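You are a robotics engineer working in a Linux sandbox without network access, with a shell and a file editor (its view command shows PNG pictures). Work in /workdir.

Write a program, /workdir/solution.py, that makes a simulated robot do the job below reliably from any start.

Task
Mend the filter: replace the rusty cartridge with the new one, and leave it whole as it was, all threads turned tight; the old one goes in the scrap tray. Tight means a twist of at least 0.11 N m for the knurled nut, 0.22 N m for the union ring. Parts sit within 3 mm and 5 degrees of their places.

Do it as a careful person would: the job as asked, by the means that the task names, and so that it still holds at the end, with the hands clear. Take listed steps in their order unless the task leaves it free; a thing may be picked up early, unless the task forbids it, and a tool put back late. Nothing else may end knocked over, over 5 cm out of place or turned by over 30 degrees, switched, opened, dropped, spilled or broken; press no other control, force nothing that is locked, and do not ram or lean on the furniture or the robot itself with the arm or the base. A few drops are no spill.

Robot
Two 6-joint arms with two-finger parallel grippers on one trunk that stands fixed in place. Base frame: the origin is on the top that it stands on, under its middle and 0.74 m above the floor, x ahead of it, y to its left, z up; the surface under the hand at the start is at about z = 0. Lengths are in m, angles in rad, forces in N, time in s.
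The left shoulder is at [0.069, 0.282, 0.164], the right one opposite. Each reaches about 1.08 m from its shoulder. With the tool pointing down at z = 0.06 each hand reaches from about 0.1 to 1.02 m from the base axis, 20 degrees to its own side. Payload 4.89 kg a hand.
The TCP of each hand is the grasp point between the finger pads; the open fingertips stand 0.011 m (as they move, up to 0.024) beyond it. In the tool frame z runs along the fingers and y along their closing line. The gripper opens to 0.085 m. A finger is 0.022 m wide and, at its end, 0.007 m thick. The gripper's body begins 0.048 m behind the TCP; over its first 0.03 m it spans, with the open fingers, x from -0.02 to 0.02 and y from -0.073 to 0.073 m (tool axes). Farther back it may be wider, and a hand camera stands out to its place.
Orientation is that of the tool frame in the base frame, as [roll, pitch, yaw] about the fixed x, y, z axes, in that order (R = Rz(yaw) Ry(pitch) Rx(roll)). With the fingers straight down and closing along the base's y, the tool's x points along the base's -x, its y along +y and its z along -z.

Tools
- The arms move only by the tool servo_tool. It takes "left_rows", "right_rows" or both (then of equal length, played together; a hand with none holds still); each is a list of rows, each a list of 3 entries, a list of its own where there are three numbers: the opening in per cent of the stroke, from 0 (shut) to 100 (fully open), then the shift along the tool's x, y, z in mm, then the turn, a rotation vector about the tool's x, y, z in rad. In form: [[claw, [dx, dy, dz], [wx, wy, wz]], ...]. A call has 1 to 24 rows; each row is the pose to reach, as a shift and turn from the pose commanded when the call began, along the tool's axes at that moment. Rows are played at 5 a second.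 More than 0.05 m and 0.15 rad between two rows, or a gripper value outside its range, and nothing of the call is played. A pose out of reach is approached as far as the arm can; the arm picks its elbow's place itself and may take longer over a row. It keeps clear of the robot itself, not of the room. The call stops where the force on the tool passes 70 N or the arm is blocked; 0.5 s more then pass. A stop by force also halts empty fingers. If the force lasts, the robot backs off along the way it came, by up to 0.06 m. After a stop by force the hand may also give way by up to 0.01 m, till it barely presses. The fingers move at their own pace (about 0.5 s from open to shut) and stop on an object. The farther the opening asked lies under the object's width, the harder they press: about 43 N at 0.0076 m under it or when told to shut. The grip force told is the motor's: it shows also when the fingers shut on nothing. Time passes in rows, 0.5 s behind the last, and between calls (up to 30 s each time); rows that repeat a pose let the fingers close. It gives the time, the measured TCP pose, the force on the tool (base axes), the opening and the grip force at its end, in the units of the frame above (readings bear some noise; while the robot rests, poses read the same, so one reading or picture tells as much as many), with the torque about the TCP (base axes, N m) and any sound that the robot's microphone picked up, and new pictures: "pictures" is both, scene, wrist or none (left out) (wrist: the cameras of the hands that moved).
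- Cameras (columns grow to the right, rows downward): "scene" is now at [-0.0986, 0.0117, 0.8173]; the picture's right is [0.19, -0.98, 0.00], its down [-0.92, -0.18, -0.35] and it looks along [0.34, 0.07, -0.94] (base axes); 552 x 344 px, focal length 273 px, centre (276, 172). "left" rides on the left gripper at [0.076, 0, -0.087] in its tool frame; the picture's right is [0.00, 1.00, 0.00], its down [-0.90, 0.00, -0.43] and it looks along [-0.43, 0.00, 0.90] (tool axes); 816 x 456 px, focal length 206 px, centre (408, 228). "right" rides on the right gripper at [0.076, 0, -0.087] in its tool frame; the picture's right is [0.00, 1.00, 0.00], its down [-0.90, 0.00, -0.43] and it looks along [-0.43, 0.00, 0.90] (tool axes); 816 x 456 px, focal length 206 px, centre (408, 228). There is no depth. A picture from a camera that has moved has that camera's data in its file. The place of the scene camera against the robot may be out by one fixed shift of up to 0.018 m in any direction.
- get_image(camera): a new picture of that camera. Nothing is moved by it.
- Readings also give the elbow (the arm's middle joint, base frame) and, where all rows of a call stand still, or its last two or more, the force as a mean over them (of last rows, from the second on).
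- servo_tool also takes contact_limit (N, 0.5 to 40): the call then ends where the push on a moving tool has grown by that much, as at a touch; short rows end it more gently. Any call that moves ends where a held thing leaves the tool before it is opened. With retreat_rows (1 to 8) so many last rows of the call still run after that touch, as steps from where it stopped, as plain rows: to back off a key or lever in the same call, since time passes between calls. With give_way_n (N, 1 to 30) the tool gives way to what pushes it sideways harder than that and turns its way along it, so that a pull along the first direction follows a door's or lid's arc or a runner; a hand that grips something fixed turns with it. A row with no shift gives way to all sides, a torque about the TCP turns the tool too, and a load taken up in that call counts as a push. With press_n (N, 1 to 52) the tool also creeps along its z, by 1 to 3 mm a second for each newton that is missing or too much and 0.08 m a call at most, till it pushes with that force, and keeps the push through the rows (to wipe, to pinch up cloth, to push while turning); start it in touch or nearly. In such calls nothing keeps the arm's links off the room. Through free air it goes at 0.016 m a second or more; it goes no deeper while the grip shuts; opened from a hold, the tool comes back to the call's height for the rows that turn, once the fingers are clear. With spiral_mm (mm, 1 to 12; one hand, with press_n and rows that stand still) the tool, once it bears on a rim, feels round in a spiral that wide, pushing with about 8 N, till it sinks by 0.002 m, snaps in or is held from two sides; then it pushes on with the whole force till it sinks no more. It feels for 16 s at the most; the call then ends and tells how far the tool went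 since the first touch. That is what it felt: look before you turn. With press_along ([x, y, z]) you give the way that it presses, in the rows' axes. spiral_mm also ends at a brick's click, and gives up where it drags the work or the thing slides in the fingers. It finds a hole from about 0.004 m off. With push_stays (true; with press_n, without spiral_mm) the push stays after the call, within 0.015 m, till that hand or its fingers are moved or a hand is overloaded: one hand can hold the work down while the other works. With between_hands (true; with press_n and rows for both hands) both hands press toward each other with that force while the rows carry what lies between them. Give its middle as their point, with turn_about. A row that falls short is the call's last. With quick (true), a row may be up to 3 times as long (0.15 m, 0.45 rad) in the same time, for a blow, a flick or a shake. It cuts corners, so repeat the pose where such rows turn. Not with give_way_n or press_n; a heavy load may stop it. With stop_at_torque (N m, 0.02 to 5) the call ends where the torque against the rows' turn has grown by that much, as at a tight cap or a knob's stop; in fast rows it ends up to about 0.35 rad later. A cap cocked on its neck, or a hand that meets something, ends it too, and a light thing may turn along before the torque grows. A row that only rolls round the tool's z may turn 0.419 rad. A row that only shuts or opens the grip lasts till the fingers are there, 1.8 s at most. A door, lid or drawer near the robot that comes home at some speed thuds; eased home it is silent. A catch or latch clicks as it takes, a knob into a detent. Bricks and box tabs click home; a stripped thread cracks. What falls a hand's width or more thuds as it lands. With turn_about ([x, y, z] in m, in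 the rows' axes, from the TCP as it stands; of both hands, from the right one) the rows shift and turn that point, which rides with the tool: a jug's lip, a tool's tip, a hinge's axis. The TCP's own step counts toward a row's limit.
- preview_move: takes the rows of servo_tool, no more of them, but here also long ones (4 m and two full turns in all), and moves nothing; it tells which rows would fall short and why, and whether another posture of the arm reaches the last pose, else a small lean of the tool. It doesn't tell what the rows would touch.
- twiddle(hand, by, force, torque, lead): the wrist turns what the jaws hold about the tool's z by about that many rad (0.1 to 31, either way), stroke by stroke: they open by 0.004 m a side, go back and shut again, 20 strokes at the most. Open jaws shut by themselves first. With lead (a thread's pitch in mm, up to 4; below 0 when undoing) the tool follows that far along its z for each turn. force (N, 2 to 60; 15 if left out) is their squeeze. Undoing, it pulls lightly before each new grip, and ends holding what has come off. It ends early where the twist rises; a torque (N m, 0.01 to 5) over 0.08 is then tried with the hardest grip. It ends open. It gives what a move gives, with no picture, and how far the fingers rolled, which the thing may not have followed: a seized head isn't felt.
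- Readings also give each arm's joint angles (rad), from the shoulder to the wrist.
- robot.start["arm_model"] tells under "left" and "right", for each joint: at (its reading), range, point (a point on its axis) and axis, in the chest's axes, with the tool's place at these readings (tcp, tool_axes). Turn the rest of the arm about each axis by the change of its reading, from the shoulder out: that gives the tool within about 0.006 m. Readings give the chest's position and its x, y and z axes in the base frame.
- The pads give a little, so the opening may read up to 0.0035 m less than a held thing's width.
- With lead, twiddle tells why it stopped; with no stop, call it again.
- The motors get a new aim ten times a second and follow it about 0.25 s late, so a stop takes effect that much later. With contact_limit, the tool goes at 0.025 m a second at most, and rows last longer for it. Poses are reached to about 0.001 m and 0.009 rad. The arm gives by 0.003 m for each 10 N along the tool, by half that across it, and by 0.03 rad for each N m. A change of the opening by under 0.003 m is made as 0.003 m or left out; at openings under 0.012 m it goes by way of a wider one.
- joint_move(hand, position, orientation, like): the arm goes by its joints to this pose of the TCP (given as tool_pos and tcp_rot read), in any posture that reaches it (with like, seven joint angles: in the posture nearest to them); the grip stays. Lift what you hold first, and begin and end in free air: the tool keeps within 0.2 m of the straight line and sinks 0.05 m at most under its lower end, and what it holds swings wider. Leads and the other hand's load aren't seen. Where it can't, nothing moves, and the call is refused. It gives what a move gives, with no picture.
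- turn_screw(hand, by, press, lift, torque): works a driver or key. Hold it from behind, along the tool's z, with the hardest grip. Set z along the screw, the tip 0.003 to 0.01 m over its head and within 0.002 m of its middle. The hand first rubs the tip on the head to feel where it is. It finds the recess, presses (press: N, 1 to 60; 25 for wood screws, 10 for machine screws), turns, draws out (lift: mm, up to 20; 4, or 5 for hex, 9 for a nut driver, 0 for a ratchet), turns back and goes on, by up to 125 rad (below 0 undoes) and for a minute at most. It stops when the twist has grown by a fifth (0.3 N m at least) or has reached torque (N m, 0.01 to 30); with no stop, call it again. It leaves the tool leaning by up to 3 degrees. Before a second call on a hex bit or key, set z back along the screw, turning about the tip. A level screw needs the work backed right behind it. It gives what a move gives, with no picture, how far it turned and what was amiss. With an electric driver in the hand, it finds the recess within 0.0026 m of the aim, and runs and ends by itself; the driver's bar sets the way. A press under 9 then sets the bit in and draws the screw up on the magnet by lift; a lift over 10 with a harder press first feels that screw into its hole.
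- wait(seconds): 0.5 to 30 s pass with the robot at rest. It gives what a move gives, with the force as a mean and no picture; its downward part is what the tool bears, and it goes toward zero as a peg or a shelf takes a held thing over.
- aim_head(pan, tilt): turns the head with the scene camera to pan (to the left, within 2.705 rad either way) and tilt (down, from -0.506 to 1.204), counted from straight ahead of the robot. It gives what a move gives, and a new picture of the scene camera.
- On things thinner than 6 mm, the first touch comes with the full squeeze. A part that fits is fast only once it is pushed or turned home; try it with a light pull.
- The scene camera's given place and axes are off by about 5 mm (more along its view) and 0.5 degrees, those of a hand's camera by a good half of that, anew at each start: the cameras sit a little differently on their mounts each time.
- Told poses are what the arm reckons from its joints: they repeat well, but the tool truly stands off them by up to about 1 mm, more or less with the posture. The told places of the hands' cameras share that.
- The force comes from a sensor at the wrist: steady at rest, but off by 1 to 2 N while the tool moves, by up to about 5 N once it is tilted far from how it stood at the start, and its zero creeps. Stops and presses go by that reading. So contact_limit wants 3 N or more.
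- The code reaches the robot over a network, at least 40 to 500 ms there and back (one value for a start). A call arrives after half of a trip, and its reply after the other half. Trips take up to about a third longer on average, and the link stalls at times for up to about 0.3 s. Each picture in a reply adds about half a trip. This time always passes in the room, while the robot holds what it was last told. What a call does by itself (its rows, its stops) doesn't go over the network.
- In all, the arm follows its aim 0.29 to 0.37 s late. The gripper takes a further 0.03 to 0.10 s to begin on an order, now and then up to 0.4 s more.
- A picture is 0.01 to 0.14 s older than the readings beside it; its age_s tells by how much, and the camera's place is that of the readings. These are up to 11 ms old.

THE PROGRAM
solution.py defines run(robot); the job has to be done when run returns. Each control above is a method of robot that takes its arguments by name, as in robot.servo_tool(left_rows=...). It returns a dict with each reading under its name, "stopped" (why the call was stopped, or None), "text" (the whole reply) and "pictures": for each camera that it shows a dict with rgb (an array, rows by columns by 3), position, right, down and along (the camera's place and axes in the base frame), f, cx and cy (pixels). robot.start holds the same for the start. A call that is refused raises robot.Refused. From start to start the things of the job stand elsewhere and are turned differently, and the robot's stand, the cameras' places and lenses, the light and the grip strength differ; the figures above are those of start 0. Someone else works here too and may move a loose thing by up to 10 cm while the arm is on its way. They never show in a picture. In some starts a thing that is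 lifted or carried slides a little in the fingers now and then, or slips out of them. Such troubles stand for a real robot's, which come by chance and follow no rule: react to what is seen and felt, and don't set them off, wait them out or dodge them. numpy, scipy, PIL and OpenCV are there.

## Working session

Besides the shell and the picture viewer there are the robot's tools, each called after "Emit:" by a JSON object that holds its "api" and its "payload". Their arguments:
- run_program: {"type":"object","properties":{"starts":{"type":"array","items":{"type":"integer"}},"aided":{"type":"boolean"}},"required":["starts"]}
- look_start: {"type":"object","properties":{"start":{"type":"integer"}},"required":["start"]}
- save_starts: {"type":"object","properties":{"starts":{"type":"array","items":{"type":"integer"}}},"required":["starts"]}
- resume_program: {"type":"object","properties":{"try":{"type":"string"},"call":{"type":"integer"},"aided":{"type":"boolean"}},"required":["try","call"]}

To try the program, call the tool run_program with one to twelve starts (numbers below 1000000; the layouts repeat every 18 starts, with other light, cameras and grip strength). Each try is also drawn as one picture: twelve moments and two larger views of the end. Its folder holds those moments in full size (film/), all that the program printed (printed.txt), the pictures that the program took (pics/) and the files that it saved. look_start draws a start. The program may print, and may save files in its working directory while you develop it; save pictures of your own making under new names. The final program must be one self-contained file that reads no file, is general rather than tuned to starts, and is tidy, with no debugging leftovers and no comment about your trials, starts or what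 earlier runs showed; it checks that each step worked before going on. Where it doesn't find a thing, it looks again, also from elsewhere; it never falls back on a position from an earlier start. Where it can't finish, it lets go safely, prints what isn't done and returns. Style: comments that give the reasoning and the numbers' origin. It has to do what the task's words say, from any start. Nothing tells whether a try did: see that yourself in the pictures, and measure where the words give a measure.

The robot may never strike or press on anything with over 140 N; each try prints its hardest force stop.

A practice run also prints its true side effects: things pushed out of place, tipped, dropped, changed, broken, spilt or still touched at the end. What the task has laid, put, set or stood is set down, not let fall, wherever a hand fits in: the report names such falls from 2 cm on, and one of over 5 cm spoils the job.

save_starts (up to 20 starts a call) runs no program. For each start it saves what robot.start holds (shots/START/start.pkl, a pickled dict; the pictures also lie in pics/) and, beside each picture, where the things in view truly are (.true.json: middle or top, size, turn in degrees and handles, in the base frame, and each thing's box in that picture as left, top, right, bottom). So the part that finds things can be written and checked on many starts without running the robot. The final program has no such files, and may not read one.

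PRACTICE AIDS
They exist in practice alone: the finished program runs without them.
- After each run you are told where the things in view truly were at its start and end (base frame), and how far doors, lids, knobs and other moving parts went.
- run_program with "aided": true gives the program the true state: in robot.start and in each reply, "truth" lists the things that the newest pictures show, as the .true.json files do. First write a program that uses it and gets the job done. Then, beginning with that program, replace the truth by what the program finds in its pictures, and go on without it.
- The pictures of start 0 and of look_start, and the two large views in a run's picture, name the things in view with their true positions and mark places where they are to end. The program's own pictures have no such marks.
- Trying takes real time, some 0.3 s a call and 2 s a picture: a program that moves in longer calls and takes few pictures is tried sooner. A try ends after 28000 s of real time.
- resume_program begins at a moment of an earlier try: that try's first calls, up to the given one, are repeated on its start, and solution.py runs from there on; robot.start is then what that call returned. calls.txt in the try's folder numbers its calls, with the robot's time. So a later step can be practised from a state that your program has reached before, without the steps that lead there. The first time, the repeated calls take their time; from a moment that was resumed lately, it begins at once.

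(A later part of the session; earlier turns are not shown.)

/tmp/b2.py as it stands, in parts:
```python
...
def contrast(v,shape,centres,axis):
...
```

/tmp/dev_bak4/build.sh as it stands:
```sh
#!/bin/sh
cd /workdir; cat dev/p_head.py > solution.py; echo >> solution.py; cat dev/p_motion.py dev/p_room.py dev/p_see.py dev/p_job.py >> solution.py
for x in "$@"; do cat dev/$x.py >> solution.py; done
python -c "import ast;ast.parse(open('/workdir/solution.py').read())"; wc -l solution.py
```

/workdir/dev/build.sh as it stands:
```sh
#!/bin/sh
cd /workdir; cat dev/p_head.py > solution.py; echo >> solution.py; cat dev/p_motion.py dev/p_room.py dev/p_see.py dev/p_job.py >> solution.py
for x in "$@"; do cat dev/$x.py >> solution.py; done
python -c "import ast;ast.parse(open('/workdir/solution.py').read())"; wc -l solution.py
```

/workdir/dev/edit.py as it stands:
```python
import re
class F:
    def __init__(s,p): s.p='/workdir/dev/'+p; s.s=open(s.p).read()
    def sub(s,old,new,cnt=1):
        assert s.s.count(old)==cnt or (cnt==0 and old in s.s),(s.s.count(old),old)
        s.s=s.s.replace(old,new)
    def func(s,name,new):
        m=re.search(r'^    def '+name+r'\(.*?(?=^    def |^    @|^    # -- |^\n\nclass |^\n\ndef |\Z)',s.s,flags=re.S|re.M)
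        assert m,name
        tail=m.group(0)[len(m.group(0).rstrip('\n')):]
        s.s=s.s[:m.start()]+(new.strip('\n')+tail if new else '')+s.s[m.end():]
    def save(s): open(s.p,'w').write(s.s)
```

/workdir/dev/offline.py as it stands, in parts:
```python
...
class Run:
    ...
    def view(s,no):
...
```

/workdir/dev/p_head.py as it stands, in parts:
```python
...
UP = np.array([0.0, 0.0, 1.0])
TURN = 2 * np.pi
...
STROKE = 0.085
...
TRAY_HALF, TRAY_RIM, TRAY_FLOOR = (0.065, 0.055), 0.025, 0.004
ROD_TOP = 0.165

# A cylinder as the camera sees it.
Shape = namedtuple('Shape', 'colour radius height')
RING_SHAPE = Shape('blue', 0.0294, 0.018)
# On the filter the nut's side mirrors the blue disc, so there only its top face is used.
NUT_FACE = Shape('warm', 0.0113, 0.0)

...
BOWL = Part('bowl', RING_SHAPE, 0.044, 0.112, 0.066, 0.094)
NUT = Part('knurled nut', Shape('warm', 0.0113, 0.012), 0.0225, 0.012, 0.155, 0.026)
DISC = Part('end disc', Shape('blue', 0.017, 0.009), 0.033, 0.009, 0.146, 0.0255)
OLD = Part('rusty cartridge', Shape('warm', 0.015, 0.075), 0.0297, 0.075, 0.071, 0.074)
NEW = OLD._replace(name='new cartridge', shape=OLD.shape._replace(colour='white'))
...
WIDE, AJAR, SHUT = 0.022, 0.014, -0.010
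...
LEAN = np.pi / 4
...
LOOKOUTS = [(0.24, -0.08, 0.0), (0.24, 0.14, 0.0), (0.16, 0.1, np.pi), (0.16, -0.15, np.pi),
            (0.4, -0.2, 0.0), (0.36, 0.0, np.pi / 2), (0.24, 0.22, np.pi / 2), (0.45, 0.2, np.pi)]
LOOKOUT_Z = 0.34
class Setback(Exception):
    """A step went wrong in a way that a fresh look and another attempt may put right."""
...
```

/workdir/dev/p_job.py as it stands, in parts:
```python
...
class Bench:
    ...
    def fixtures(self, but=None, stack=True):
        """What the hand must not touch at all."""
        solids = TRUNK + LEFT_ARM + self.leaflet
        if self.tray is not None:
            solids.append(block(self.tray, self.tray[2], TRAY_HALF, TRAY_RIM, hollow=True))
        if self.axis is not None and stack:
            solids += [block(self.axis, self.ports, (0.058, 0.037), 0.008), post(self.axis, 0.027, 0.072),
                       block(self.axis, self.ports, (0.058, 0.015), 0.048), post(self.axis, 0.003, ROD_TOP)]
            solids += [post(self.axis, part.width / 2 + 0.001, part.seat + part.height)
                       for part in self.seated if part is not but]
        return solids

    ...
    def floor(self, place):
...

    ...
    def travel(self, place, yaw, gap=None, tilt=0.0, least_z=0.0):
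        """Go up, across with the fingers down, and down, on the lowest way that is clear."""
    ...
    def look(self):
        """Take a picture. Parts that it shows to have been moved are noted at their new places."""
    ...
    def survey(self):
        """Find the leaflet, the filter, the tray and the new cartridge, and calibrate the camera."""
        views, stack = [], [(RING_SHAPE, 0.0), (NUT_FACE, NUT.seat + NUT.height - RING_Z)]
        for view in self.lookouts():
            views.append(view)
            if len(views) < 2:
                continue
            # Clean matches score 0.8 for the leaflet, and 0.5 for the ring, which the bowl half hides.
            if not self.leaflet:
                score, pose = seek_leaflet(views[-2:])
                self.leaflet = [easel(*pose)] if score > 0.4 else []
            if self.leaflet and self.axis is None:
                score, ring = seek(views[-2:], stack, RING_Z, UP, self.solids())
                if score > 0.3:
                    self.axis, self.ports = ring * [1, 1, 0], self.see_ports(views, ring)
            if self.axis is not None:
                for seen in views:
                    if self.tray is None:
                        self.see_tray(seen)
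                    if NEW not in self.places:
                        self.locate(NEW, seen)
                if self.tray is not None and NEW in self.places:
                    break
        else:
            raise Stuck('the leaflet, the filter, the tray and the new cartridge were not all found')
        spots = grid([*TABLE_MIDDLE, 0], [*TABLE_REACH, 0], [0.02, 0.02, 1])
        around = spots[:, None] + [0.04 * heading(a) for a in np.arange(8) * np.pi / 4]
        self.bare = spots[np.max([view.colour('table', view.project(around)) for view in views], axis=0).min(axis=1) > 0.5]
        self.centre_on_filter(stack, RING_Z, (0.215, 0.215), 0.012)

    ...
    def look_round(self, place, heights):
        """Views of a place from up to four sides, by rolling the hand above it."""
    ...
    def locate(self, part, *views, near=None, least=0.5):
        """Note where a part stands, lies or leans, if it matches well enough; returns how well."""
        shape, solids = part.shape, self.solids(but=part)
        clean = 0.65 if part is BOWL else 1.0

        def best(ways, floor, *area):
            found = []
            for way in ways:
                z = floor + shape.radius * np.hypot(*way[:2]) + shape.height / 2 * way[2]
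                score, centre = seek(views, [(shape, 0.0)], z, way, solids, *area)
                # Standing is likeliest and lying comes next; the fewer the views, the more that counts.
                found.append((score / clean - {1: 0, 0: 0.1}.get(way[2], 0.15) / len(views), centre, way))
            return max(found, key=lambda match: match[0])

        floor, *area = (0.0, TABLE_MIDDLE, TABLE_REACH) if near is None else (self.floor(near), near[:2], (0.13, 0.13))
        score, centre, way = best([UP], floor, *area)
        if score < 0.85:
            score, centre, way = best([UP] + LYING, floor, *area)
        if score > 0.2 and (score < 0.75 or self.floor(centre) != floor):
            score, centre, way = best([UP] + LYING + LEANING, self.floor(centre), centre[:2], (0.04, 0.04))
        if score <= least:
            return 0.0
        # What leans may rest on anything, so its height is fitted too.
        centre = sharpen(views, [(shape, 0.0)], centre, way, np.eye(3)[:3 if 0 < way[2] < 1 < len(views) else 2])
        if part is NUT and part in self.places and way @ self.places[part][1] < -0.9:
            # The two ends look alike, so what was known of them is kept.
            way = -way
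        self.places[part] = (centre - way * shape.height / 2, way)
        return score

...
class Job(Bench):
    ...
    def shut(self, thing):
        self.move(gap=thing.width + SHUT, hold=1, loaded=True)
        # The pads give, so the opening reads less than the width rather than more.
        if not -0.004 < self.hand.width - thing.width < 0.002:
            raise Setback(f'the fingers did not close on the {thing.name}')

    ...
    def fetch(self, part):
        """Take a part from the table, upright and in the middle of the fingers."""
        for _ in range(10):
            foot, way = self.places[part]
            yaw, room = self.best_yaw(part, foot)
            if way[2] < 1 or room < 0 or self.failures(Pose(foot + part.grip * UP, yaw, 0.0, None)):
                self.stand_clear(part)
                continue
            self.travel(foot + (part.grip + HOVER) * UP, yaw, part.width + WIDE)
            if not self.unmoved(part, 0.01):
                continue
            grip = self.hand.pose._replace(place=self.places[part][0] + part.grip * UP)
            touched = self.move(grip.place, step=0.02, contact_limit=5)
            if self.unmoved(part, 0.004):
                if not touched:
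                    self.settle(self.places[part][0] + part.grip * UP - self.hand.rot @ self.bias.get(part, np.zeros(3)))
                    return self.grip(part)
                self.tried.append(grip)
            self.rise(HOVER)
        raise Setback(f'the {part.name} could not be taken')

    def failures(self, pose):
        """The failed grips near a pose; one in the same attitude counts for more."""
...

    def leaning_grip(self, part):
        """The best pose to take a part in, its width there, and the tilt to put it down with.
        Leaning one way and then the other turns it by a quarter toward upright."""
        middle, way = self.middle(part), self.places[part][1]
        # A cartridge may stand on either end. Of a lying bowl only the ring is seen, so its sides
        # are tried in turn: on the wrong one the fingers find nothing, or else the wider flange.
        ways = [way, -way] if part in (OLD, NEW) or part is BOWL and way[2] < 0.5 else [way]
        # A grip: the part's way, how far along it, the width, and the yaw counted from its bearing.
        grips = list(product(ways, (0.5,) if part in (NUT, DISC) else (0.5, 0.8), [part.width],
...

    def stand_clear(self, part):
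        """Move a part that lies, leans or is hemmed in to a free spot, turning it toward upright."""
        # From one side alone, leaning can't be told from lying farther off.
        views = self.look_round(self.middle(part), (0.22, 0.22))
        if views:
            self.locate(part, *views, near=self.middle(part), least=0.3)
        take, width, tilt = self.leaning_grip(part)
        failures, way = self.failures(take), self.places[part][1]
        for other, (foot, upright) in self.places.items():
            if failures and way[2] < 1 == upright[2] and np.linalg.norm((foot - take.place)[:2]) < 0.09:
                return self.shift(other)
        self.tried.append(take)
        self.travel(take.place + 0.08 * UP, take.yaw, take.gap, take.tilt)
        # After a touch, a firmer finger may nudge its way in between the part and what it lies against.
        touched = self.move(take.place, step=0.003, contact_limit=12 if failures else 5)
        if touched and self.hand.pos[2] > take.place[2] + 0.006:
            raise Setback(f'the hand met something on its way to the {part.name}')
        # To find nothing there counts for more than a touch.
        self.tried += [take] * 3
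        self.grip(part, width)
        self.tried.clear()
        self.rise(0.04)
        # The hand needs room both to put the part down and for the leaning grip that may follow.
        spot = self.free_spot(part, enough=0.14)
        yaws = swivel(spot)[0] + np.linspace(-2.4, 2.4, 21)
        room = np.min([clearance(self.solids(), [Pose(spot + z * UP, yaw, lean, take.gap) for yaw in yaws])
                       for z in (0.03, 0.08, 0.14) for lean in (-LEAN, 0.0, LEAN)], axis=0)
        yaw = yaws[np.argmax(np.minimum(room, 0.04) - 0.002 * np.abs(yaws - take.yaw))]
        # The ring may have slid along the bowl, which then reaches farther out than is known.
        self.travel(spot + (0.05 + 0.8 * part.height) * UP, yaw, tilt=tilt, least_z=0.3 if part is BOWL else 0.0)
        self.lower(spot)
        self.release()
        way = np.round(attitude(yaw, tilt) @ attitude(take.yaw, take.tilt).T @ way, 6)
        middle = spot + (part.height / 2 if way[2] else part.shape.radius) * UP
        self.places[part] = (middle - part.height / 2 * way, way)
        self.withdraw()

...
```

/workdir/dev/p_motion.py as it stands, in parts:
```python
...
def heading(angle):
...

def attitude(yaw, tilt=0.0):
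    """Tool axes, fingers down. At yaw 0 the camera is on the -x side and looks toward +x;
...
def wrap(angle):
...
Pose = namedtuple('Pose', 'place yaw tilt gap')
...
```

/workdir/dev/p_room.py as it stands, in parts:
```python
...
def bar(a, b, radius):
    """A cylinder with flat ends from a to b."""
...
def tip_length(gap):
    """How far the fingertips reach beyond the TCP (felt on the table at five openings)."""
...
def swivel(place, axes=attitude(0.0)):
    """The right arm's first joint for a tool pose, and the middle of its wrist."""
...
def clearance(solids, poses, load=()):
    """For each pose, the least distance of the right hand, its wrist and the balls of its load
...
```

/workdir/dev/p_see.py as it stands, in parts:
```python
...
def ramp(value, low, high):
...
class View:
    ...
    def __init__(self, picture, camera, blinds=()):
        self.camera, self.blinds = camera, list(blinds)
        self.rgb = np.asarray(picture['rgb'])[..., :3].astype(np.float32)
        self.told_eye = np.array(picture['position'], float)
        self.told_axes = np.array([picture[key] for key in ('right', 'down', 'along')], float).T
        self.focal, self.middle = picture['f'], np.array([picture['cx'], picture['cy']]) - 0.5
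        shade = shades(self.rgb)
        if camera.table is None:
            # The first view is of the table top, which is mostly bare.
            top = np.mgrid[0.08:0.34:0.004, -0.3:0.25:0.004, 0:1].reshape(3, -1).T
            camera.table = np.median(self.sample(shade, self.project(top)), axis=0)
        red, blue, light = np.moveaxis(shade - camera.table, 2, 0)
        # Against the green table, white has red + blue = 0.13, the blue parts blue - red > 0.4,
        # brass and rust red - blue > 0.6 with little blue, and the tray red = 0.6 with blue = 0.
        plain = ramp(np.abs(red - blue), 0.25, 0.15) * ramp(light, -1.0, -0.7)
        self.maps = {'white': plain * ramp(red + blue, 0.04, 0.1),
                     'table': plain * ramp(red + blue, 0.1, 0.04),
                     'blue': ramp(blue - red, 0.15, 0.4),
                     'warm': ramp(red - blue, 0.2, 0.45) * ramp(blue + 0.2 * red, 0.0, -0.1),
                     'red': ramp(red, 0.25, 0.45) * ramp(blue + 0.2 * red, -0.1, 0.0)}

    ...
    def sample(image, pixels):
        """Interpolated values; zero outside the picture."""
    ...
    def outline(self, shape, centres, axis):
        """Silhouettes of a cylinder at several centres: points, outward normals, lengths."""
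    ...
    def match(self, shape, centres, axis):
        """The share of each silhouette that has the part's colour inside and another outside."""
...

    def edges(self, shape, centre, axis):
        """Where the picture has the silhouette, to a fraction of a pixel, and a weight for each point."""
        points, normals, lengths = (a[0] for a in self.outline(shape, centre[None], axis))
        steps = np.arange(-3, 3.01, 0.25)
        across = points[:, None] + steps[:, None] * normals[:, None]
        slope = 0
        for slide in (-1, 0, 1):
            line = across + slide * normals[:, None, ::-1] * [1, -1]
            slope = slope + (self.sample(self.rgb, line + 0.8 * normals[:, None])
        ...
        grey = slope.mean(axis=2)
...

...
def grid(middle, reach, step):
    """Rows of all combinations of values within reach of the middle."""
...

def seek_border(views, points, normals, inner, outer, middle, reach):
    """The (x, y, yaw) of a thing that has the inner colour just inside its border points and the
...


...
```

```bash
cd /workdir/dev; python - <<'E'
from edit import F
f=F('p_head.py')
f.sub("ROD_TOP = 0.165\n","ROD_TOP = 0.165\nWALL_BEHIND = 0.5    # from the filter to the wall at the table's far edge\n")
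f.sub("RING_SHAPE = Shape('blue', 0.0294, 0.018)\n","RING_SHAPE = Shape('blue', 0.0294, 0.018)\nGLASS = Shape(None, 0.022, 0.112)\n")
f.sub("(0.24, 0.22, np.pi / 2), (0.45, 0.2, np.pi)]","(0.24, 0.22, np.pi / 2), (0.4, 0.2, np.pi)]")
f.save()
f=F('p_see.py')
f.sub("""        red, blue, light = np.moveaxis(shade - camera.table, 2, 0)
""","""        red, blue, self.light = np.moveaxis(shade - camera.table, 2, 0).copy()
""")
f.sub("ramp(light, -1.0, -0.7)","ramp(self.light, -1.0, -0.7)")
f.sub('''    def edges(self, shape''','''    def contrast(self, shape, centres, axis):
        """The share of each silhouette that runs along faint edges of any colour, and not across them."""
        points, normals, lengths = self.outline(shape, centres, axis)
        across, along = (ramp(np.ptp([self.sample(self.light, points + k * way) for k in (-1.5, 0, 1.5)], axis=0),
                              0.015, 0.04) for way in (normals, normals[..., ::-1] * [1, -1]))
        return np.sum((across - 0.5 * along) * lengths, axis=1) / lengths.sum(axis=1)

    def edges(self, shape''')
f.sub('''def seek_border(''','''def seek_glass(views, ring, way):
    """The middle and the way of the clear bowl, given its fallen ring, which may have slid along it."""
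    found = []
    for bearing, slope in grid([np.arctan2(way[1], way[0]), np.arcsin(way[2])], [0.28, 0.27], [0.07, 0.09]):
        axis = np.cos(slope) * heading(bearing) + np.sin(slope) * UP
        centres = ring + grid([0], [GLASS.height / 2], [0.004]) * axis
        scores = sum(view.contrast(GLASS, centres, axis) for view in views)
        found.append((scores.max(), centres[scores.argmax()], bearing))
    _, centre, bearing = max(found, key=lambda match: match[0])
    return centre, np.hypot(*way[:2]) * heading(bearing) + way[2] * UP


def seek_border(''')
f.save()
f=F('p_job.py')
f.sub("""        if self.axis is not None and stack:
""","""        if self.axis is not None:
            solids.append(lambda p: self.axis[0] + WALL_BEHIND - p[:, 0])
        if self.axis is not None and stack:
""")
f.sub("""        if part is NUT and part in self.places and way @ self.places[part][1] < -0.9:
""","""        if part in (NUT, BOWL) and part in self.places and way @ self.places[part][1] < -0.9:
""")
f.sub("< 0.002:\n            raise Setback(f'the fingers did not close","< 0.0014:\n            raise Setback(f'the fingers did not close")
f.sub("""        for _ in range(10):
            foot, way = self.places[part]""","""        for attempt in range(10):
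            foot, way = self.places[part]""")
f.sub("                self.stand_clear(part)\n","                self.stand_clear(part, again=attempt > 0)\n")
f.func('leaning_grip','''    def leaning_grip(self, part, extra):
        """The best pose to take a part in, its width there, and the tilt to put it down with.
        Leaning one way and then the other turns it by a quarter toward upright."""
        foot, way = self.places[part]
        middle = foot + part.height / 2 * way
        # A grip is the part's way (a cartridge may stand on either end), how far along it the fingers
        # shut, the width there, and the yaw counted from the part's bearing.
        grips = list(product([way, -way] if part in (OLD, NEW) else [way],
                             (0.5,) if part in (NUT, DISC) else (0.3, 0.55, 0.8), [part.width],
                             np.arange(0, TURN, np.pi if abs(way[2]) < 1 else TURN / 24)))
        if way[2] == 0 and part.height < STROKE:
            # What has rolled against something can still be taken by its ends.
            grips += [(way, 0.5, part.height, turn) for turn in (-np.pi / 2, np.pi / 2)]
        solids, fixtures, choices = self.solids(but=part) + extra, self.fixtures(), []
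        for (way, share, width, turn), tilt in product(grips, np.linspace(-LEAN, LEAN, 5)):
            point, tip = middle + (share - 0.5) * part.height * way, tip_length(width)
            first = swivel(point)[0]
            yaw = first + wrap(np.arctan2(way[1], way[0]) + turn - first)
            # Once put down, the part will be so many quarter turns from upright.
            lean = tilt + np.arctan2(way @ heading(yaw), way[2]) if width == part.width else np.pi
            quarters = next(k for k in (0, 1, -1, 2, -2) if abs(lean - k * np.pi / 2) < LEAN + 0.01)
            # The fingertips go 0.01 past the axis, but their lower corner stays 0.002 off the table.
            place = point - (tip - 0.01) * attitude(yaw, tilt)[:, 2]
            place[2] = max(place[2], self.floor(point) + 0.002 + tip * np.cos(tilt) + 0.011 * abs(np.sin(tilt)))
            take = Pose(place, yaw, tilt, min(STROKE, width + WIDE))
            path = [take._replace(place=place + z * UP) for z in (0, 0.025, 0.05, 0.08)] + [take._replace(gap=width)]
            # To brush a loose part is a far smaller evil than to meet a fixed one.
            room = min(0.02, clearance(solids, path).min(), 3 * (clearance(fixtures, path).min() - 0.005))
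            merit = (min(room, 3 * room) - 0.035 * self.failures(take) - 0.014 * abs(quarters)
                     - 0.002 * abs(tilt) - 0.005 * abs(share - 0.5) - 0.02 * max(0, abs(yaw - first) - 2.4))
            choices.append((merit, way, take, width, lean - quarters * np.pi / 2))
        _, way, *choice = max(choices, key=lambda choice: choice[0])
        self.places[part] = (middle - part.height / 2 * way, way)
        return choice
''')
f.sub('''    def stand_clear(self, part):
        """Move a part that lies, leans or is hemmed in to a free spot, turning it toward upright."""
        # From one side alone, leaning can't be told from lying farther off.
        views = self.look_round(self.middle(part), (0.22, 0.22))
        if views:
            self.locate(part, *views, near=self.middle(part), least=0.3)
        take, width, tilt = self.leaning_grip(part)
''','''    def examine(self, part, again):
        """Look at a part from all round, for from one side leaning can't be told from lying farther off.
        Of the bowl, returns the ring as a solid."""
        views = self.look_round(self.middle(part), (0.22, 0.22)) or [self.look()]
        self.locate(part, *views, near=self.middle(part), least=0.3)
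        if part is not BOWL:
            return []
        ring, (foot, axis) = self.middle(BOWL), self.places[BOWL]
        if axis[2] < 1:
            centre, way = seek_glass(views, ring, axis)
            # The ring lies nearer the open end, unless it has slid on while the bowl was carried.
            way = -way if not again and way @ (centre - ring) < 0 else way
            self.places[BOWL] = (centre - BOWL.height / 2 * way, way)
        return [bar(foot, foot + RING_SHAPE.height * axis, RING_SHAPE.radius)]

    def stand_clear(self, part, again):
        """Move a part that lies, leans or is hemmed in to a free spot, turning it toward upright."""
        take, width, tilt = self.leaning_grip(part, self.examine(part, again))
''')
f.sub("""        # To find nothing there counts for more than a touch.
        self.tried += [take] * 3
""","")
f.sub("""        # The ring may have slid along the bowl, which then reaches farther out than is known.
        self.travel(spot + (0.05 + 0.8 * part.height) * UP, yaw, tilt=tilt, least_z=0.3 if part is BOWL else 0.0)
""","""        self.travel(spot + (0.05 + 0.8 * part.height) * UP, yaw, tilt=tilt)
""")
f.save()
E
grep -n "def grip" -A9 p_job.py; grep -n "_trace" shim.py | head -20
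```

```text
142:        def gripper(p):
143-            return (np.linalg.norm(p[:, None] - middles, axis=2) - balls[:, 3]).min(axis=1)
144-        view = View(self.robot.get_image(camera='right')['pictures']['right'], self.camera,
145-                    [gripper] + shoulder(RIGHT_BASE, self.hand.joints[0] + np.pi / 2))
146-        for part, (foot, way) in list(self.places.items()):
147-            middle = self.middle(part)
148-            if (view.sees(middle, self.solids(but=part))
149-                    and view.match(part.shape, grid(middle, [0.008, 0.008, 0], [0.002] * 3), way).max() < 0.15):
150-                self.locate(part, view, near=middle, least=0.8)
151-        return view
--
294:    def grip(self, part, width=None):
295-        self.shut(part._replace(width=width or part.width))
296-        foot, way = self.places.pop(part, (self.axis + part.seat * UP, UP))
297-        foot, way, radius = (foot - self.hand.pos) @ self.hand.rot, way @ self.hand.rot, part.shape.radius
298-        rim = [np.cos(a) * np.cross(way, [0, 1, 0]) + [0, np.sin(a), 0] for a in np.arange(6) * np.pi / 3]
299-        levels = np.linspace(0.4 * radius - (RING_HANGS if part is BOWL else 0), part.height, 5)
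300-        self.held, self.load = part, [(*(foot + s * way + 0.7 * radius * out), 0.4 * radius) for s in levels for out in rim]
301-
302-    def release(self):
303-        self.held, self.load = None, []
54:def _trace(cls, name, after=None, quiet=False):
89:for _n in ('travel', 'park_left_arm', 'survey', 'take_stock'): _trace(Bench, _n)
90:for _n in ('free_spot', 'on_filter', 'see_ports'): _trace(Bench, _n, quiet=True)
91:_trace(Job, 'leaning_grip', quiet=True)
92:_trace(Bench, 'centre_on_filter', _after_axis); _trace(Bench, 'locate', _after_locate, True); _trace(Bench, 'see_tray', _after_tray, True)
95:    if hasattr(Job, _n): _trace(Job, _n)
96:for _n in ('seek_leaflet', 'seek_tray'): _trace(None, _n, quiet=True)
```

```bash
cd /workdir; sed -i "s/^_trace(Job, 'leaning_grip', quiet=True)/_trace(Job, 'leaning_grip', quiet=True); _trace(None, 'seek_glass', lambda out, *a: _log('  = glass err', _f(out[0] - _ST['truth']['filter bowl']['centre'])), True)/" dev/shim.py; python dev/mkdrop.py "{0:'bowl',3:'bowl',4:'bowl',6:'bowl',15:'bowl',5:'bowl',12:'bowl',16:'nut',7:'bowl',17:'rusty',1:'bowl',10:'new'}" 400 3; dev/build.sh shim droptest; python -m pyflakes solution.py 2>&1 | head
```

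```text
1546 solution.py
python3.13: No module named pyflakes
```

Emit:
{"api": "run_program", "payload": {"starts": [0,3,4,6,15,5,12,16,7,17,1,10], "aided": true}}

```text
start 0: the program ran to its end; ended at 631 s after 320 calls; force stops 0; side effects: sf bowl was dropped, not set down; picture: runs/026_start0/film.png
truly, at the start (base frame, m): new cartridge middle [0.227, -0.025, 0.038], turned -11.0 degrees; end disc middle [0.19, 0.15, 0.15], turned -90.0 degrees; filter bowl middle [0.19, 0.15, 0.122], turned -90.0 degrees; knurled nut middle [0.19, 0.15, 0.161], turned -90.0 degrees; union ring middle [0.19, 0.15, 0.065], turned -90.0 degrees; rusty cartridge middle [0.19, 0.15, 0.109], turned -90.0 degrees; scrap tray top [0.21, -0.18, 0.004], turned -90.0 degrees; leaflet middle [0.436, 0.163, 0.133], turned -87.0 degrees
truly, at the end (base frame, m): new cartridge middle [0.224, -0.04, 0.038], turned -26.0 degrees; end disc middle [0.19, 0.15, 0.15], turned -90.0 degrees; filter bowl middle [0.39, -0.182, 0.056], turned 166.0 degrees; knurled nut middle [0.19, 0.15, 0.161], turned -90.0 degrees; union ring middle [0.39, -0.182, 0.009], turned -158.0 degrees; rusty cartridge middle [0.19, 0.15, 0.109], turned -90.0 degrees; scrap tray top [0.21, -0.18, 0.004], turned -90.0 degrees; scrap tray middle [0.21, -0.18, 0.013], turned -90.0 degrees; leaflet middle [0.436, 0.163, 0.133], turned -86.0 degrees
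#90 bowl fell [341 -104 56] tilt 0 ring [341 -104 9] 0 -> 22s -104 9] 0 
#107 bowl fell [259 35 56] tilt 0 ring [259 35 9] 0 -> 13s 9 35 9] 0 
#120 bowl fell [256 41 56] tilt 0 ring [255 42 9] 0 -> 19s 5 42 9] 0 
#137 bowl fell [254 41 56] tilt 0 ring [255 41 9] 0 -> 14s 5 41 9] 0 
#150 bowl fell [256 37 56] tilt 0 ring [256 37 9] 0 -> 14s 6 37 9] 0 
#163 bowl fell [224 19 25] tilt 95 ring [185 47 30] 90 -> 105s -218 9] 0 
#215 bowl fell [311 -18 56] tilt 0 ring [311 -18 9] 0 -> 19s  -18 9] 0 
#230 bowl fell [270 -15 25] tilt 94 ring [227 15 29] 90 -> 68s -223 9] 0 
#266 bowl fell [345 -81 25] tilt 94 ring [319 -39 29] 90 -> 62s -225 9] 0 
#299 bowl fell [286 12 56] tilt 0 ring [286 12 9] 0 -> 22s 6 12 9] 0 
end #320 t=630

start 3: the program ran to its end; ended at 639 s after 353 calls; force stops 0; side effects: sf bowl was dropped, not set down; picture: runs/026_start3/film.png
truly, at the start (base frame, m): new cartridge middle [0.277, -0.047, 0.038], turned -71.0 degrees; end disc middle [0.19, 0.15, 0.15], turned -90.0 degrees; filter bowl middle [0.19, 0.15, 0.122], turned -90.0 degrees; knurled nut middle [0.19, 0.15, 0.161], turned -90.0 degrees; union ring middle [0.19, 0.15, 0.065], turned -90.0 degrees; rusty cartridge middle [0.19, 0.15, 0.109], turned -90.0 degrees; scrap tray top [0.21, -0.18, 0.004], turned -90.0 degrees; leaflet middle [0.409, 0.264, 0.133], turned -109.0 degrees
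truly, at the end (base frame, m): new cartridge middle [0.277, -0.047, 0.038], turned -71.0 degrees; end disc middle [0.19, 0.15, 0.15], turned -90.0 degrees; filter bowl middle [0.481, -0.158, 0.024], turned -113.0 degrees; knurled nut middle [0.19, 0.15, 0.161], turned -90.0 degrees; union ring middle [0.29, 0.03, 0.009], turned -85.0 degrees; rusty cartridge middle [0.19, 0.15, 0.109], turned -90.0 degrees; scrap tray top [0.21, -0.18, 0.004], turned -90.0 degrees; scrap tray middle [0.21, -0.18, 0.013], turned -90.0 degrees; leaflet middle [0.409, 0.265, 0.133], turned -109.0 degrees
#94 bowl fell [490 -96 27] tilt 96 ring [474 -111 29] 90 -> 93s -141 9] 0 
#150 bowl fell [373 -51 56] tilt 0 ring [373 -50 9] 0 -> 25s  -50 9] 0 
#169 bowl fell [243 61 56] tilt 0 ring [243 62 9] 0 -> 22s 3 61 9] 0 
#188 bowl fell [243 61 56] tilt 0 ring [243 61 9] 0 -> 18s 3 60 9] 0 
#353 STUCK too many setbacks [481 -158 24] tilt 92 ring [290 30 9] 180 ['#224 the hand met something on its way to the bowl.', '#266 the fingers did not close on the bowl.', '#283 the fingers did not close on the bowl.', '#299 the fingers did not close on the bowl.', '#313 the fingers did not close on the bowl.', '#329 the fingers did not close on the bowl.', '#341 the fingers did not close on the bowl.', '#353 the fingers did not close on the bowl.']
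end #353 t=639

start 4: the program ran to its end; ended at 635 s after 352 calls; force stops 0; side effects: sf bowl was dropped, not set down; picture: runs/026_start4/film.png
truly, at the start (base frame, m): new cartridge middle [0.257, 0.015, 0.038], turned -138.0 degrees; end disc middle [0.19, 0.1, 0.15], turned -90.0 degrees; filter bowl middle [0.19, 0.1, 0.122], turned -90.0 degrees; knurled nut middle [0.19, 0.1, 0.161], turned -90.0 degrees; union ring middle [0.19, 0.1, 0.065], turned -90.0 degrees; rusty cartridge middle [0.19, 0.1, 0.109], turned -90.0 degrees; scrap tray top [0.137, -0.104, 0.004], turned 2.0 degrees; leaflet middle [0.412, 0.178, 0.133], turned -85.0 degrees
truly, at the end (base frame, m): new cartridge middle [0.291, -0.14, 0.038], turned -132.0 degrees; end disc middle [0.19, 0.1, 0.15], turned -90.0 degrees; filter bowl middle [0.43, -0.16, 0.056], turned -109.0 degrees; knurled nut middle [0.19, 0.1, 0.161], turned -90.0 degrees; union ring middle [0.43, -0.161, 0.009], turned -55.0 degrees; rusty cartridge middle [0.19, 0.1, 0.109], turned -90.0 degrees; scrap tray top [0.137, -0.104, 0.004], turned 2.0 degrees; scrap tray middle [0.137, -0.104, 0.013], turned 2.0 degrees; leaflet middle [0.414, 0.178, 0.133], turned -85.0 degrees
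#108 bowl fell [300 -95 25] tilt 94 ring [311 -40 29] 91 -> 90s -224 9] 0 
#162 bowl fell [284 56 36] tilt 78 ring [261 59 30] 79 -> 152s -200 9] 0 ['#176 the hand met something on its way to the bowl.']
#255 bowl fell [379 -108 56] tilt 0 ring [379 -109 9] 0 -> 22s -109 9] 0 
#272 bowl fell [267 -82 27] tilt 96 ring [248 -68 30] 97 -> 130s -200 9] 0 
end #352 t=635

start 6: the program ran to its end; ended at 2942 s after 1531 calls; force stops 0; side effects: none; picture: runs/026_start6/film.png
truly, at the start (base frame, m): new cartridge middle [0.196, -0.003, 0.038], turned -21.0 degrees; end disc middle [0.19, 0.15, 0.15], turned -90.0 degrees; filter bowl middle [0.19, 0.15, 0.122], turned -90.0 degrees; knurled nut middle [0.19, 0.15, 0.161], turned -90.0 degrees; union ring middle [0.19, 0.15, 0.065], turned -90.0 degrees; rusty cartridge middle [0.19, 0.15, 0.109], turned -90.0 degrees; scrap tray top [0.165, -0.129, 0.004], turned 158.0 degrees; leaflet middle [0.479, 0.144, 0.133], turned -71.0 degrees
truly, at the end (base frame, m): new cartridge middle [0.196, -0.003, 0.038], turned -21.0 degrees; end disc middle [0.19, 0.15, 0.15], turned -90.0 degrees; filter bowl middle [0.422, -0.255, 0.025], turned 53.0 degrees; knurled nut middle [0.19, 0.15, 0.161], turned -90.0 degrees; union ring middle [0.378, -0.222, 0.029], turned 53.0 degrees; rusty cartridge middle [0.19, 0.15, 0.109], turned -90.0 degrees; scrap tray top [0.165, -0.129, 0.004], turned 158.0 degrees; scrap tray middle [0.165, -0.129, 0.013], turned 158.0 degrees; leaflet middle [0.479, 0.144, 0.133], turned -71.0 degrees
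#138 bowl fell [308 37 56] tilt 0 ring [308 37 9] 0 -> 14s 8 37 9] 0 
#152 bowl fell [307 38 56] tilt 0 ring [307 38 9] 0 -> 17s 7 38 9] 0 
#169 bowl fell [309 40 56] tilt 0 ring [309 40 9] 0 -> 16s 9 40 9] 0 
#185 bowl fell [300 118 25] tilt 95 ring [260 118 29] 90 -> 95s -261 9] 0 
#239 bowl fell [357 91 25] tilt 94 ring [353 147 30] 93 -> 55s -266 9] 0 
#270 bowl fell [240 63 57] tilt 2 ring [239 64 15] 8 -> 11s  64 15] 8 
#282 bowl fell [356 104 25] tilt 95 ring [355 144 30] 101 -> 60s -261 9] 0 
#1531 STUCK too many setbacks [422 -255 25] tilt 94 ring [378 -222 29] 90 ['#498 the bowl could not be taken.', '#677 the bowl could not be taken.', '#856 the bowl could not be taken.', '#1035 the bowl could not be taken.', '#1214 the bowl could not be taken.', '#1293 the bowl has slipped from the fingers.', '#1472 the bowl could not be taken.', '#1531 the bowl has slipped from the fingers.']
end #1531 t=2942

start 15: the program ran to its end; ended at 686 s after 347 calls; force stops 0; side effects: none; picture: runs/026_start15/film.png
truly, at the start (base frame, m): new cartridge middle [0.078, 0.138, 0.038], turned -15.0 degrees; end disc middle [0.19, 0.15, 0.15], turned -90.0 degrees; filter bowl middle [0.19, 0.15, 0.122], turned -90.0 degrees; knurled nut middle [0.19, 0.15, 0.161], turned -90.0 degrees; union ring middle [0.19, 0.15, 0.065], turned -90.0 degrees; rusty cartridge middle [0.19, 0.15, 0.109], turned -90.0 degrees; scrap tray top [0.246, 0.006, 0.004], turned 5.0 degrees; leaflet middle [0.489, 0.049, 0.133], turned -83.0 degrees; scrap tray middle [0.246, 0.006, 0.013], turned 5.0 degrees
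truly, at the end (base frame, m): new cartridge middle [0.075, 0.138, 0.038], turned -16.0 degrees; end disc middle [0.19, 0.15, 0.15], turned -90.0 degrees; filter bowl middle [0.442, -0.326, 0.024], turned -154.0 degrees; knurled nut middle [0.19, 0.15, 0.161], turned -90.0 degrees; union ring middle [0.406, -0.239, 0.009], turned -162.0 degrees; rusty cartridge middle [0.19, 0.15, 0.109], turned -90.0 degrees; scrap tray top [0.247, 0.004, 0.004], turned 6.0 degrees; leaflet middle [0.489, 0.049, 0.133], turned -83.0 degrees; scrap tray middle [0.247, 0.004, 0.013], turned 6.0 degrees
#347 STUCK too many setbacks [442 -326 24] tilt 92 ring [406 -239 9] 180 ['#110 the fingers did not close on the bowl.', '#127 the fingers did not close on the bowl.', '#257 the fingers did not close on the bowl.', '#275 the fingers did not close on the bowl.', '#293 the fingers did not close on the bowl.', '#311 the fingers did not close on the bowl.', '#329 the fingers did not close on the bowl.', '#347 the fingers did not close on the bowl.']
end #347 t=686

start 5: the program ran to its end; ended at 611 s after 311 calls; force stops 0; side effects: sf bowl was dropped, not set down; picture: runs/026_start5/film.png
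truly, at the start (base frame, m): new cartridge middle [0.054, -0.092, 0.038], turned 110.0 degrees; end disc middle [0.19, 0.05, 0.15], turned -90.0 degrees; filter bowl middle [0.19, 0.05, 0.122], turned -90.0 degrees; knurled nut middle [0.19, 0.05, 0.161], turned -90.0 degrees; union ring middle [0.19, 0.05, 0.065], turned -90.0 degrees; rusty cartridge middle [0.19, 0.05, 0.109], turned -90.0 degrees; scrap tray top [0.21, -0.28, 0.004], turned -90.0 degrees; leaflet middle [0.505, 0.078, 0.133], turned -75.0 degrees
truly, at the end (base frame, m): new cartridge middle [0.054, -0.092, 0.038], turned 110.0 degrees; end disc middle [0.19, 0.05, 0.15], turned -90.0 degrees; filter bowl middle [0.311, -0.081, 0.056], turned -13.0 degrees; knurled nut middle [0.19, 0.05, 0.161], turned -90.0 degrees; union ring middle [0.311, -0.081, 0.009], turned 46.0 degrees; rusty cartridge middle [0.19, 0.05, 0.109], turned -90.0 degrees; scrap tray top [0.21, -0.28, 0.004], turned -90.0 degrees; leaflet middle [0.505, 0.078, 0.133], turned -75.0 degrees; scrap tray middle [0.21, -0.28, 0.013], turned -90.0 degrees
#90 bowl fell [317 -40 25] tilt 95 ring [275 -20 29] 90 -> 112s -327 9] 0 
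#148 bowl fell [261 -45 56] tilt 0 ring [261 -45 9] 0 -> 24s  -45 9] 0 
#167 bowl fell [258 -42 56] tilt 0 ring [259 -42 9] 0 -> 24s  -42 9] 0 
#186 bowl fell [337 4 25] tilt 94 ring [293 -20 29] 90 -> 95s -320 9] 0 
#237 bowl fell [391 -236 61] tilt 9 ring [386 -230 9] 0 -> 39s -232 9] 0 
#258 bowl fell [265 -60 56] tilt 0 ring [265 -60 9] 0 -> 20s  -60 9] 0 
#273 bowl fell [391 -5 25] tilt 94 ring [391 51 30] 94 -> 60s -329 9] 0 
end #311 t=611

start 12: the program ran to its end; ended at 1182 s after 514 calls; force stops 0; side effects: sf ring is still touched; sf bowl was dropped, not set down; picture: runs/026_start12/film.png
truly, at the start (base frame, m): new cartridge middle [0.048, 0.163, 0.038], turned -155.0 degrees; end disc middle [0.19, 0.15, 0.15], turned -90.0 degrees; filter bowl middle [0.19, 0.15, 0.122], turned -90.0 degrees; knurled nut middle [0.19, 0.15, 0.161], turned -90.0 degrees; union ring middle [0.19, 0.15, 0.065], turned -90.0 degrees; rusty cartridge middle [0.19, 0.15, 0.109], turned -90.0 degrees; scrap tray top [0.169, -0.105, 0.004], turned 91.0 degrees; leaflet middle [0.447, 0.17, 0.133], turned -106.0 degrees
truly, at the end (base frame, m): 
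#94 bowl fell [247 49 56] tilt 0 ring [247 50 9] 0 -> 26s 6 50 9] 0 
#110 bowl fell [245 50 56] tilt 0 ring [245 50 9] 0 -> 30s 5 50 9] 0 
#129 bowl fell [243 50 56] tilt 0 ring [243 50 9] 0 -> 22s 2 52 9] 0 
#145 bowl fell [242 51 56] tilt 0 ring [242 51 9] 0 -> 22s 2 51 9] 0 
#159 bowl fell [242 52 56] tilt 0 ring [242 52 9] 0 -> 25s 2 52 9] 0 
#174 bowl fell [242 52 56] tilt 0 ring [242 52 9] 0 -> 28s 2 52 9] 0 
#191 bowl fell [242 53 56] tilt 0 ring [242 53 9] 0 -> 30s 2 53 9] 0 
#210 bowl fell [277 74 38] tilt 76 ring [253 82 31] 76 -> 104s -219 9] 0 
#258 bowl fell [280 105 56] tilt 0 ring [280 105 9] 0 -> 24s  105 9] 0 
#514 STUCK too many setbacks [399 -214 56] tilt 180 ring [480 -260 29] 90 ['#346 the bowl has slipped from the fingers.', '#386 the hand met something on its way to the bowl.', '#406 the hand met something on its way to the bowl.', '#428 the fingers did not close on the bowl.', '#449 the hand met something on its way to the bowl.', '#471 the fingers did not close on the bowl.', '#492 the hand met something on its way to the bowl.', '#514 the fingers did not close on the bowl.']
end #514 t=1182

start 16: the program ran to its end; ended at 733 s after 361 calls; force stops 0; side effects: none; picture: runs/026_start16/film.png
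truly, at the start (base frame, m): new cartridge middle [0.077, 0.067, 0.038], turned 69.0 degrees; end disc middle [0.14, 0.15, 0.15], turned -90.0 degrees; filter bowl middle [0.14, 0.15, 0.122], turned -90.0 degrees; knurled nut middle [0.14, 0.15, 0.161], turned -90.0 degrees; union ring middle [0.14, 0.15, 0.065], turned -90.0 degrees; rusty cartridge middle [0.14, 0.15, 0.109], turned -90.0 degrees; scrap tray top [0.13, -0.077, 0.004], turned 83.0 degrees; leaflet middle [0.394, 0.267, 0.133], turned -69.0 degrees; scrap tray middle [0.13, -0.077, 0.013], turned 83.0 degrees
truly, at the end (base frame, m): new cartridge middle [0.077, 0.067, 0.038], turned 69.0 degrees; end disc middle [0.14, 0.15, 0.151], turned -90.0 degrees; filter bowl middle [0.303, -0.058, 0.056], turned -86.0 degrees; knurled nut middle [0.27, 0.06, 0.006], turned -109.0 degrees; union ring middle [0.303, -0.058, 0.009], turned -44.0 degrees; rusty cartridge middle [0.14, 0.15, 0.109], turned -90.0 degrees; scrap tray top [0.13, -0.077, 0.004], turned 83.0 degrees; scrap tray middle [0.13, -0.077, 0.013], turned 83.0 degrees; leaflet middle [0.394, 0.267, 0.133], turned -69.0 degrees
#133 nut fell [339 -30 12] tilt 45 -> 204s 6] tilt 0 ['#151 the fingers did not close on the knurled nut.', '#170 the fingers did not close on the knurled nut.', '#188 the hand met something on its way to the knurled nu', '#205 the hand met something on its way to the knurled nu']
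#240 nut fell [498 -115 12] tilt 90 -> 70s  tilt 180 
#280 nut fell [207 96 6] tilt 180 -> 20s  tilt 180 
#295 nut fell [207 138 6] tilt 0 -> 71s 6] tilt 0 
#337 nut fell [501 -93 6] tilt 0 -> 26s 6] tilt 0 
end #361 t=733

start 7: the program ran to its end; ended at 890 s after 467 calls; force stops 0; side effects: sf ring is still touched; picture: runs/026_start7/film.png
truly, at the start (base frame, m): new cartridge middle [0.121, 0.226, 0.038], turned -33.0 degrees; end disc middle [0.09, 0.15, 0.15], turned -90.0 degrees; filter bowl middle [0.09, 0.15, 0.122], turned -90.0 degrees; knurled nut middle [0.09, 0.15, 0.161], turned -90.0 degrees; union ring middle [0.09, 0.15, 0.065], turned -90.0 degrees; rusty cartridge middle [0.09, 0.15, 0.109], turned -90.0 degrees; scrap tray top [0.153, -0.035, 0.004], turned -167.0 degrees; leaflet middle [0.397, 0.116, 0.133], turned -90.0 degrees
truly, at the end (base frame, m): new cartridge middle [0.121, 0.226, 0.038], turned -33.0 degrees; end disc middle [0.09, 0.15, 0.15], turned -90.0 degrees; filter bowl middle [0.394, -0.24, 0.027], turned 42.0 degrees; knurled nut middle [0.09, 0.15, 0.161], turned -90.0 degrees; union ring middle [0.397, -0.244, 0.029], turned -141.0 degrees; rusty cartridge middle [0.09, 0.15, 0.109], turned -90.0 degrees; scrap tray top [0.152, -0.035, 0.004], turned -167.0 degrees; scrap tray middle [0.152, -0.035, 0.013], turned -167.0 degrees; leaflet middle [0.397, 0.116, 0.133], turned -90.0 degrees
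#117 bowl fell [230 75 25] tilt 94 ring [179 83 29] 90 -> 94s -261 9] 0 
#467 STUCK too many setbacks [394 -240 27] tilt 88 ring [397 -244 29] 90 ['#245 the bowl has slipped from the fingers.', '#265 the fingers did not close on the bowl.', '#305 the fingers did not close on the bowl.', '#327 the bowl has slipped from the fingers.', '#366 the fingers did not close on the bowl.', '#406 the fingers did not close on the bowl.', '#446 the fingers did not close on the bowl.', '#467 the fingers did not close on the bowl.']
end #467 t=890

start 17: the program ran to its end; ended at 764 s after 379 calls; force stops 0; side effects: none; picture: runs/026_start17/film.png
truly, at the start (base frame, m): new cartridge middle [0.282, 0.066, 0.038], turned -97.0 degrees; end disc middle [0.19, 0.1, 0.15], turned -90.0 degrees; filter bowl middle [0.19, 0.1, 0.122], turned -90.0 degrees; knurled nut middle [0.19, 0.1, 0.161], turned -90.0 degrees; union ring middle [0.19, 0.1, 0.065], turned -90.0 degrees; rusty cartridge middle [0.19, 0.1, 0.109], turned -90.0 degrees; scrap tray top [0.25, -0.086, 0.004], turned -122.0 degrees; leaflet middle [0.494, 0.059, 0.133], turned -86.0 degrees; scrap tray middle [0.25, -0.086, 0.013], turned -122.0 degrees
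truly, at the end (base frame, m): new cartridge middle [0.09, 0.16, 0.038], turned -65.0 degrees; end disc middle [0.35, -0.241, 0.005], turned -100.0 degrees; filter bowl middle [0.289, 0.24, 0.056], turned -92.0 degrees; knurled nut middle [0.33, 0.141, 0.006], turned -97.0 degrees; union ring middle [0.289, 0.24, 0.009], turned -42.0 degrees; rusty cartridge middle [0.31, 0.06, 0.038], turned 104.0 degrees; scrap tray top [0.251, -0.089, 0.004], turned -123.0 degrees; leaflet middle [0.494, 0.059, 0.133], turned -86.0 degrees; scrap tray middle [0.251, -0.089, 0.013], turned -123.0 degrees
#157 rusty fell [228 44 25] tilt 90 -> 106s 8] tilt 0 
#213 rusty fell [417 -195 38] tilt 0 -> 29s 8] tilt 0 
#232 rusty fell [261 54 15] tilt 90 -> 200s 8] tilt 0 ['#248 the hand met something on its way to the rusty cart', '#264 the hand met something on its way to the rusty cart']
#341 rusty fell [250 20 38] tilt 0 -> 20s 8] tilt 0 
#355 rusty fell [252 22 38] tilt 0 -> 26s 8] tilt 0 
end #379 t=764

start 1: the program ran to its end; ended at 627 s after 363 calls; force stops 0; side effects: sf bowl was dropped, not set down; picture: runs/026_start1/film.png
truly, at the start (base frame, m): new cartridge middle [0.139, -0.001, 0.038], turned -95.0 degrees; end disc middle [0.19, 0.15, 0.15], turned -90.0 degrees; filter bowl middle [0.19, 0.15, 0.122], turned -90.0 degrees; knurled nut middle [0.19, 0.15, 0.161], turned -90.0 degrees; union ring middle [0.19, 0.15, 0.065], turned -90.0 degrees; rusty cartridge middle [0.19, 0.15, 0.109], turned -90.0 degrees; scrap tray top [0.259, 0.018, 0.004], turned 23.0 degrees; leaflet middle [0.497, 0.169, 0.133], turned -88.0 degrees; scrap tray middle [0.259, 0.018, 0.013], turned 23.0 degrees
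truly, at the end (base frame, m): new cartridge middle [0.139, -0.001, 0.038], turned -95.0 degrees; end disc middle [0.19, 0.15, 0.15], turned -90.0 degrees; filter bowl middle [0.31, 0.2, 0.056], turned 120.0 degrees; knurled nut middle [0.19, 0.15, 0.161], turned -90.0 degrees; union ring middle [0.31, 0.199, 0.009], turned 174.0 degrees; rusty cartridge middle [0.19, 0.15, 0.109], turned -90.0 degrees; scrap tray top [0.26, 0.017, 0.004], turned 22.0 degrees; leaflet middle [0.497, 0.169, 0.133], turned -88.0 degrees; scrap tray middle [0.26, 0.017, 0.013], turned 22.0 degrees
#102 bowl fell [308 198 56] tilt 0 ring [309 198 9] 0 -> 14s  198 9] 0 
#119 bowl fell [305 198 56] tilt 0 ring [305 199 9] 0 -> 11s  199 9] 0 
#132 bowl fell [211 425 25] tilt 94 ring [260 453 30] 94 -> 114s -217 9] 0 ['#141 the fingers did not close on the bowl.', '#145 the hand fell short of its goal.', '#148 the hand fell short of its goal.', '#151 the hand fell short of its goal.', '#154 the hand fell short of its goal.', '#157 the hand fell short of its goal.', '#160 the hand fell short of its goal.']
#204 bowl fell [318 186 26] tilt 95 ring [285 188 29] 90 -> 85s -221 9] 0 
#254 bowl fell [332 158 25] tilt 95 ring [281 166 29] 91 -> 86s -220 9] 0 
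#303 bowl fell [258 41 60] tilt 0 ring [258 40 13] 0 -> 55s -229 9] 0 
#339 bowl fell [365 -151 56] tilt 0 ring [365 -151 9] 0 -> 20s -151 9] 0 
end #363 t=626

start 10: the program ran to its end; ended at 490 s after 269 calls; force stops 0; side effects: none; picture: runs/026_start10/film.png
truly, at the start (base frame, m): new cartridge middle [0.118, 0.159, 0.038], turned -134.0 degrees; end disc middle [0.19, 0.15, 0.15], turned -90.0 degrees; filter bowl middle [0.19, 0.15, 0.122], turned -90.0 degrees; knurled nut middle [0.19, 0.15, 0.161], turned -90.0 degrees; union ring middle [0.19, 0.15, 0.065], turned -90.0 degrees; rusty cartridge middle [0.19, 0.15, 0.109], turned -90.0 degrees; scrap tray top [0.21, -0.18, 0.004], turned -90.0 degrees; leaflet middle [0.453, 0.218, 0.133], turned -93.0 degrees
truly, at the end (base frame, m): new cartridge middle [0.25, 0.0, 0.038], turned 8.0 degrees; end disc middle [0.19, 0.15, 0.15], turned -90.0 degrees; filter bowl middle [0.19, 0.15, 0.122], turned -90.0 degrees; knurled nut middle [0.19, 0.15, 0.161], turned -90.0 degrees; union ring middle [0.19, 0.15, 0.065], turned -90.0 degrees; rusty cartridge middle [0.19, 0.15, 0.109], turned -90.0 degrees; scrap tray top [0.21, -0.18, 0.004], turned -90.0 degrees; scrap tray middle [0.21, -0.18, 0.013], turned -90.0 degrees; leaflet middle [0.453, 0.218, 0.133], turned -93.0 degrees
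#27 new fell [62 162 15] tilt 90 -> 61s 8] tilt 0 
#64 new fell [281 73 15] tilt 90 -> 102s  tilt 180 
#121 new fell [428 -154 15] tilt 90 -> 57s 8] tilt 0 
#155 new fell [289 -45 15] tilt 90 -> 62s  tilt 180 
#193 new fell [454 -193 15] tilt 90 -> 66s 8] tilt 0 
#230 new fell [387 -194 15] tilt 90 -> 60s  tilt 179 
end #269 t=490
```

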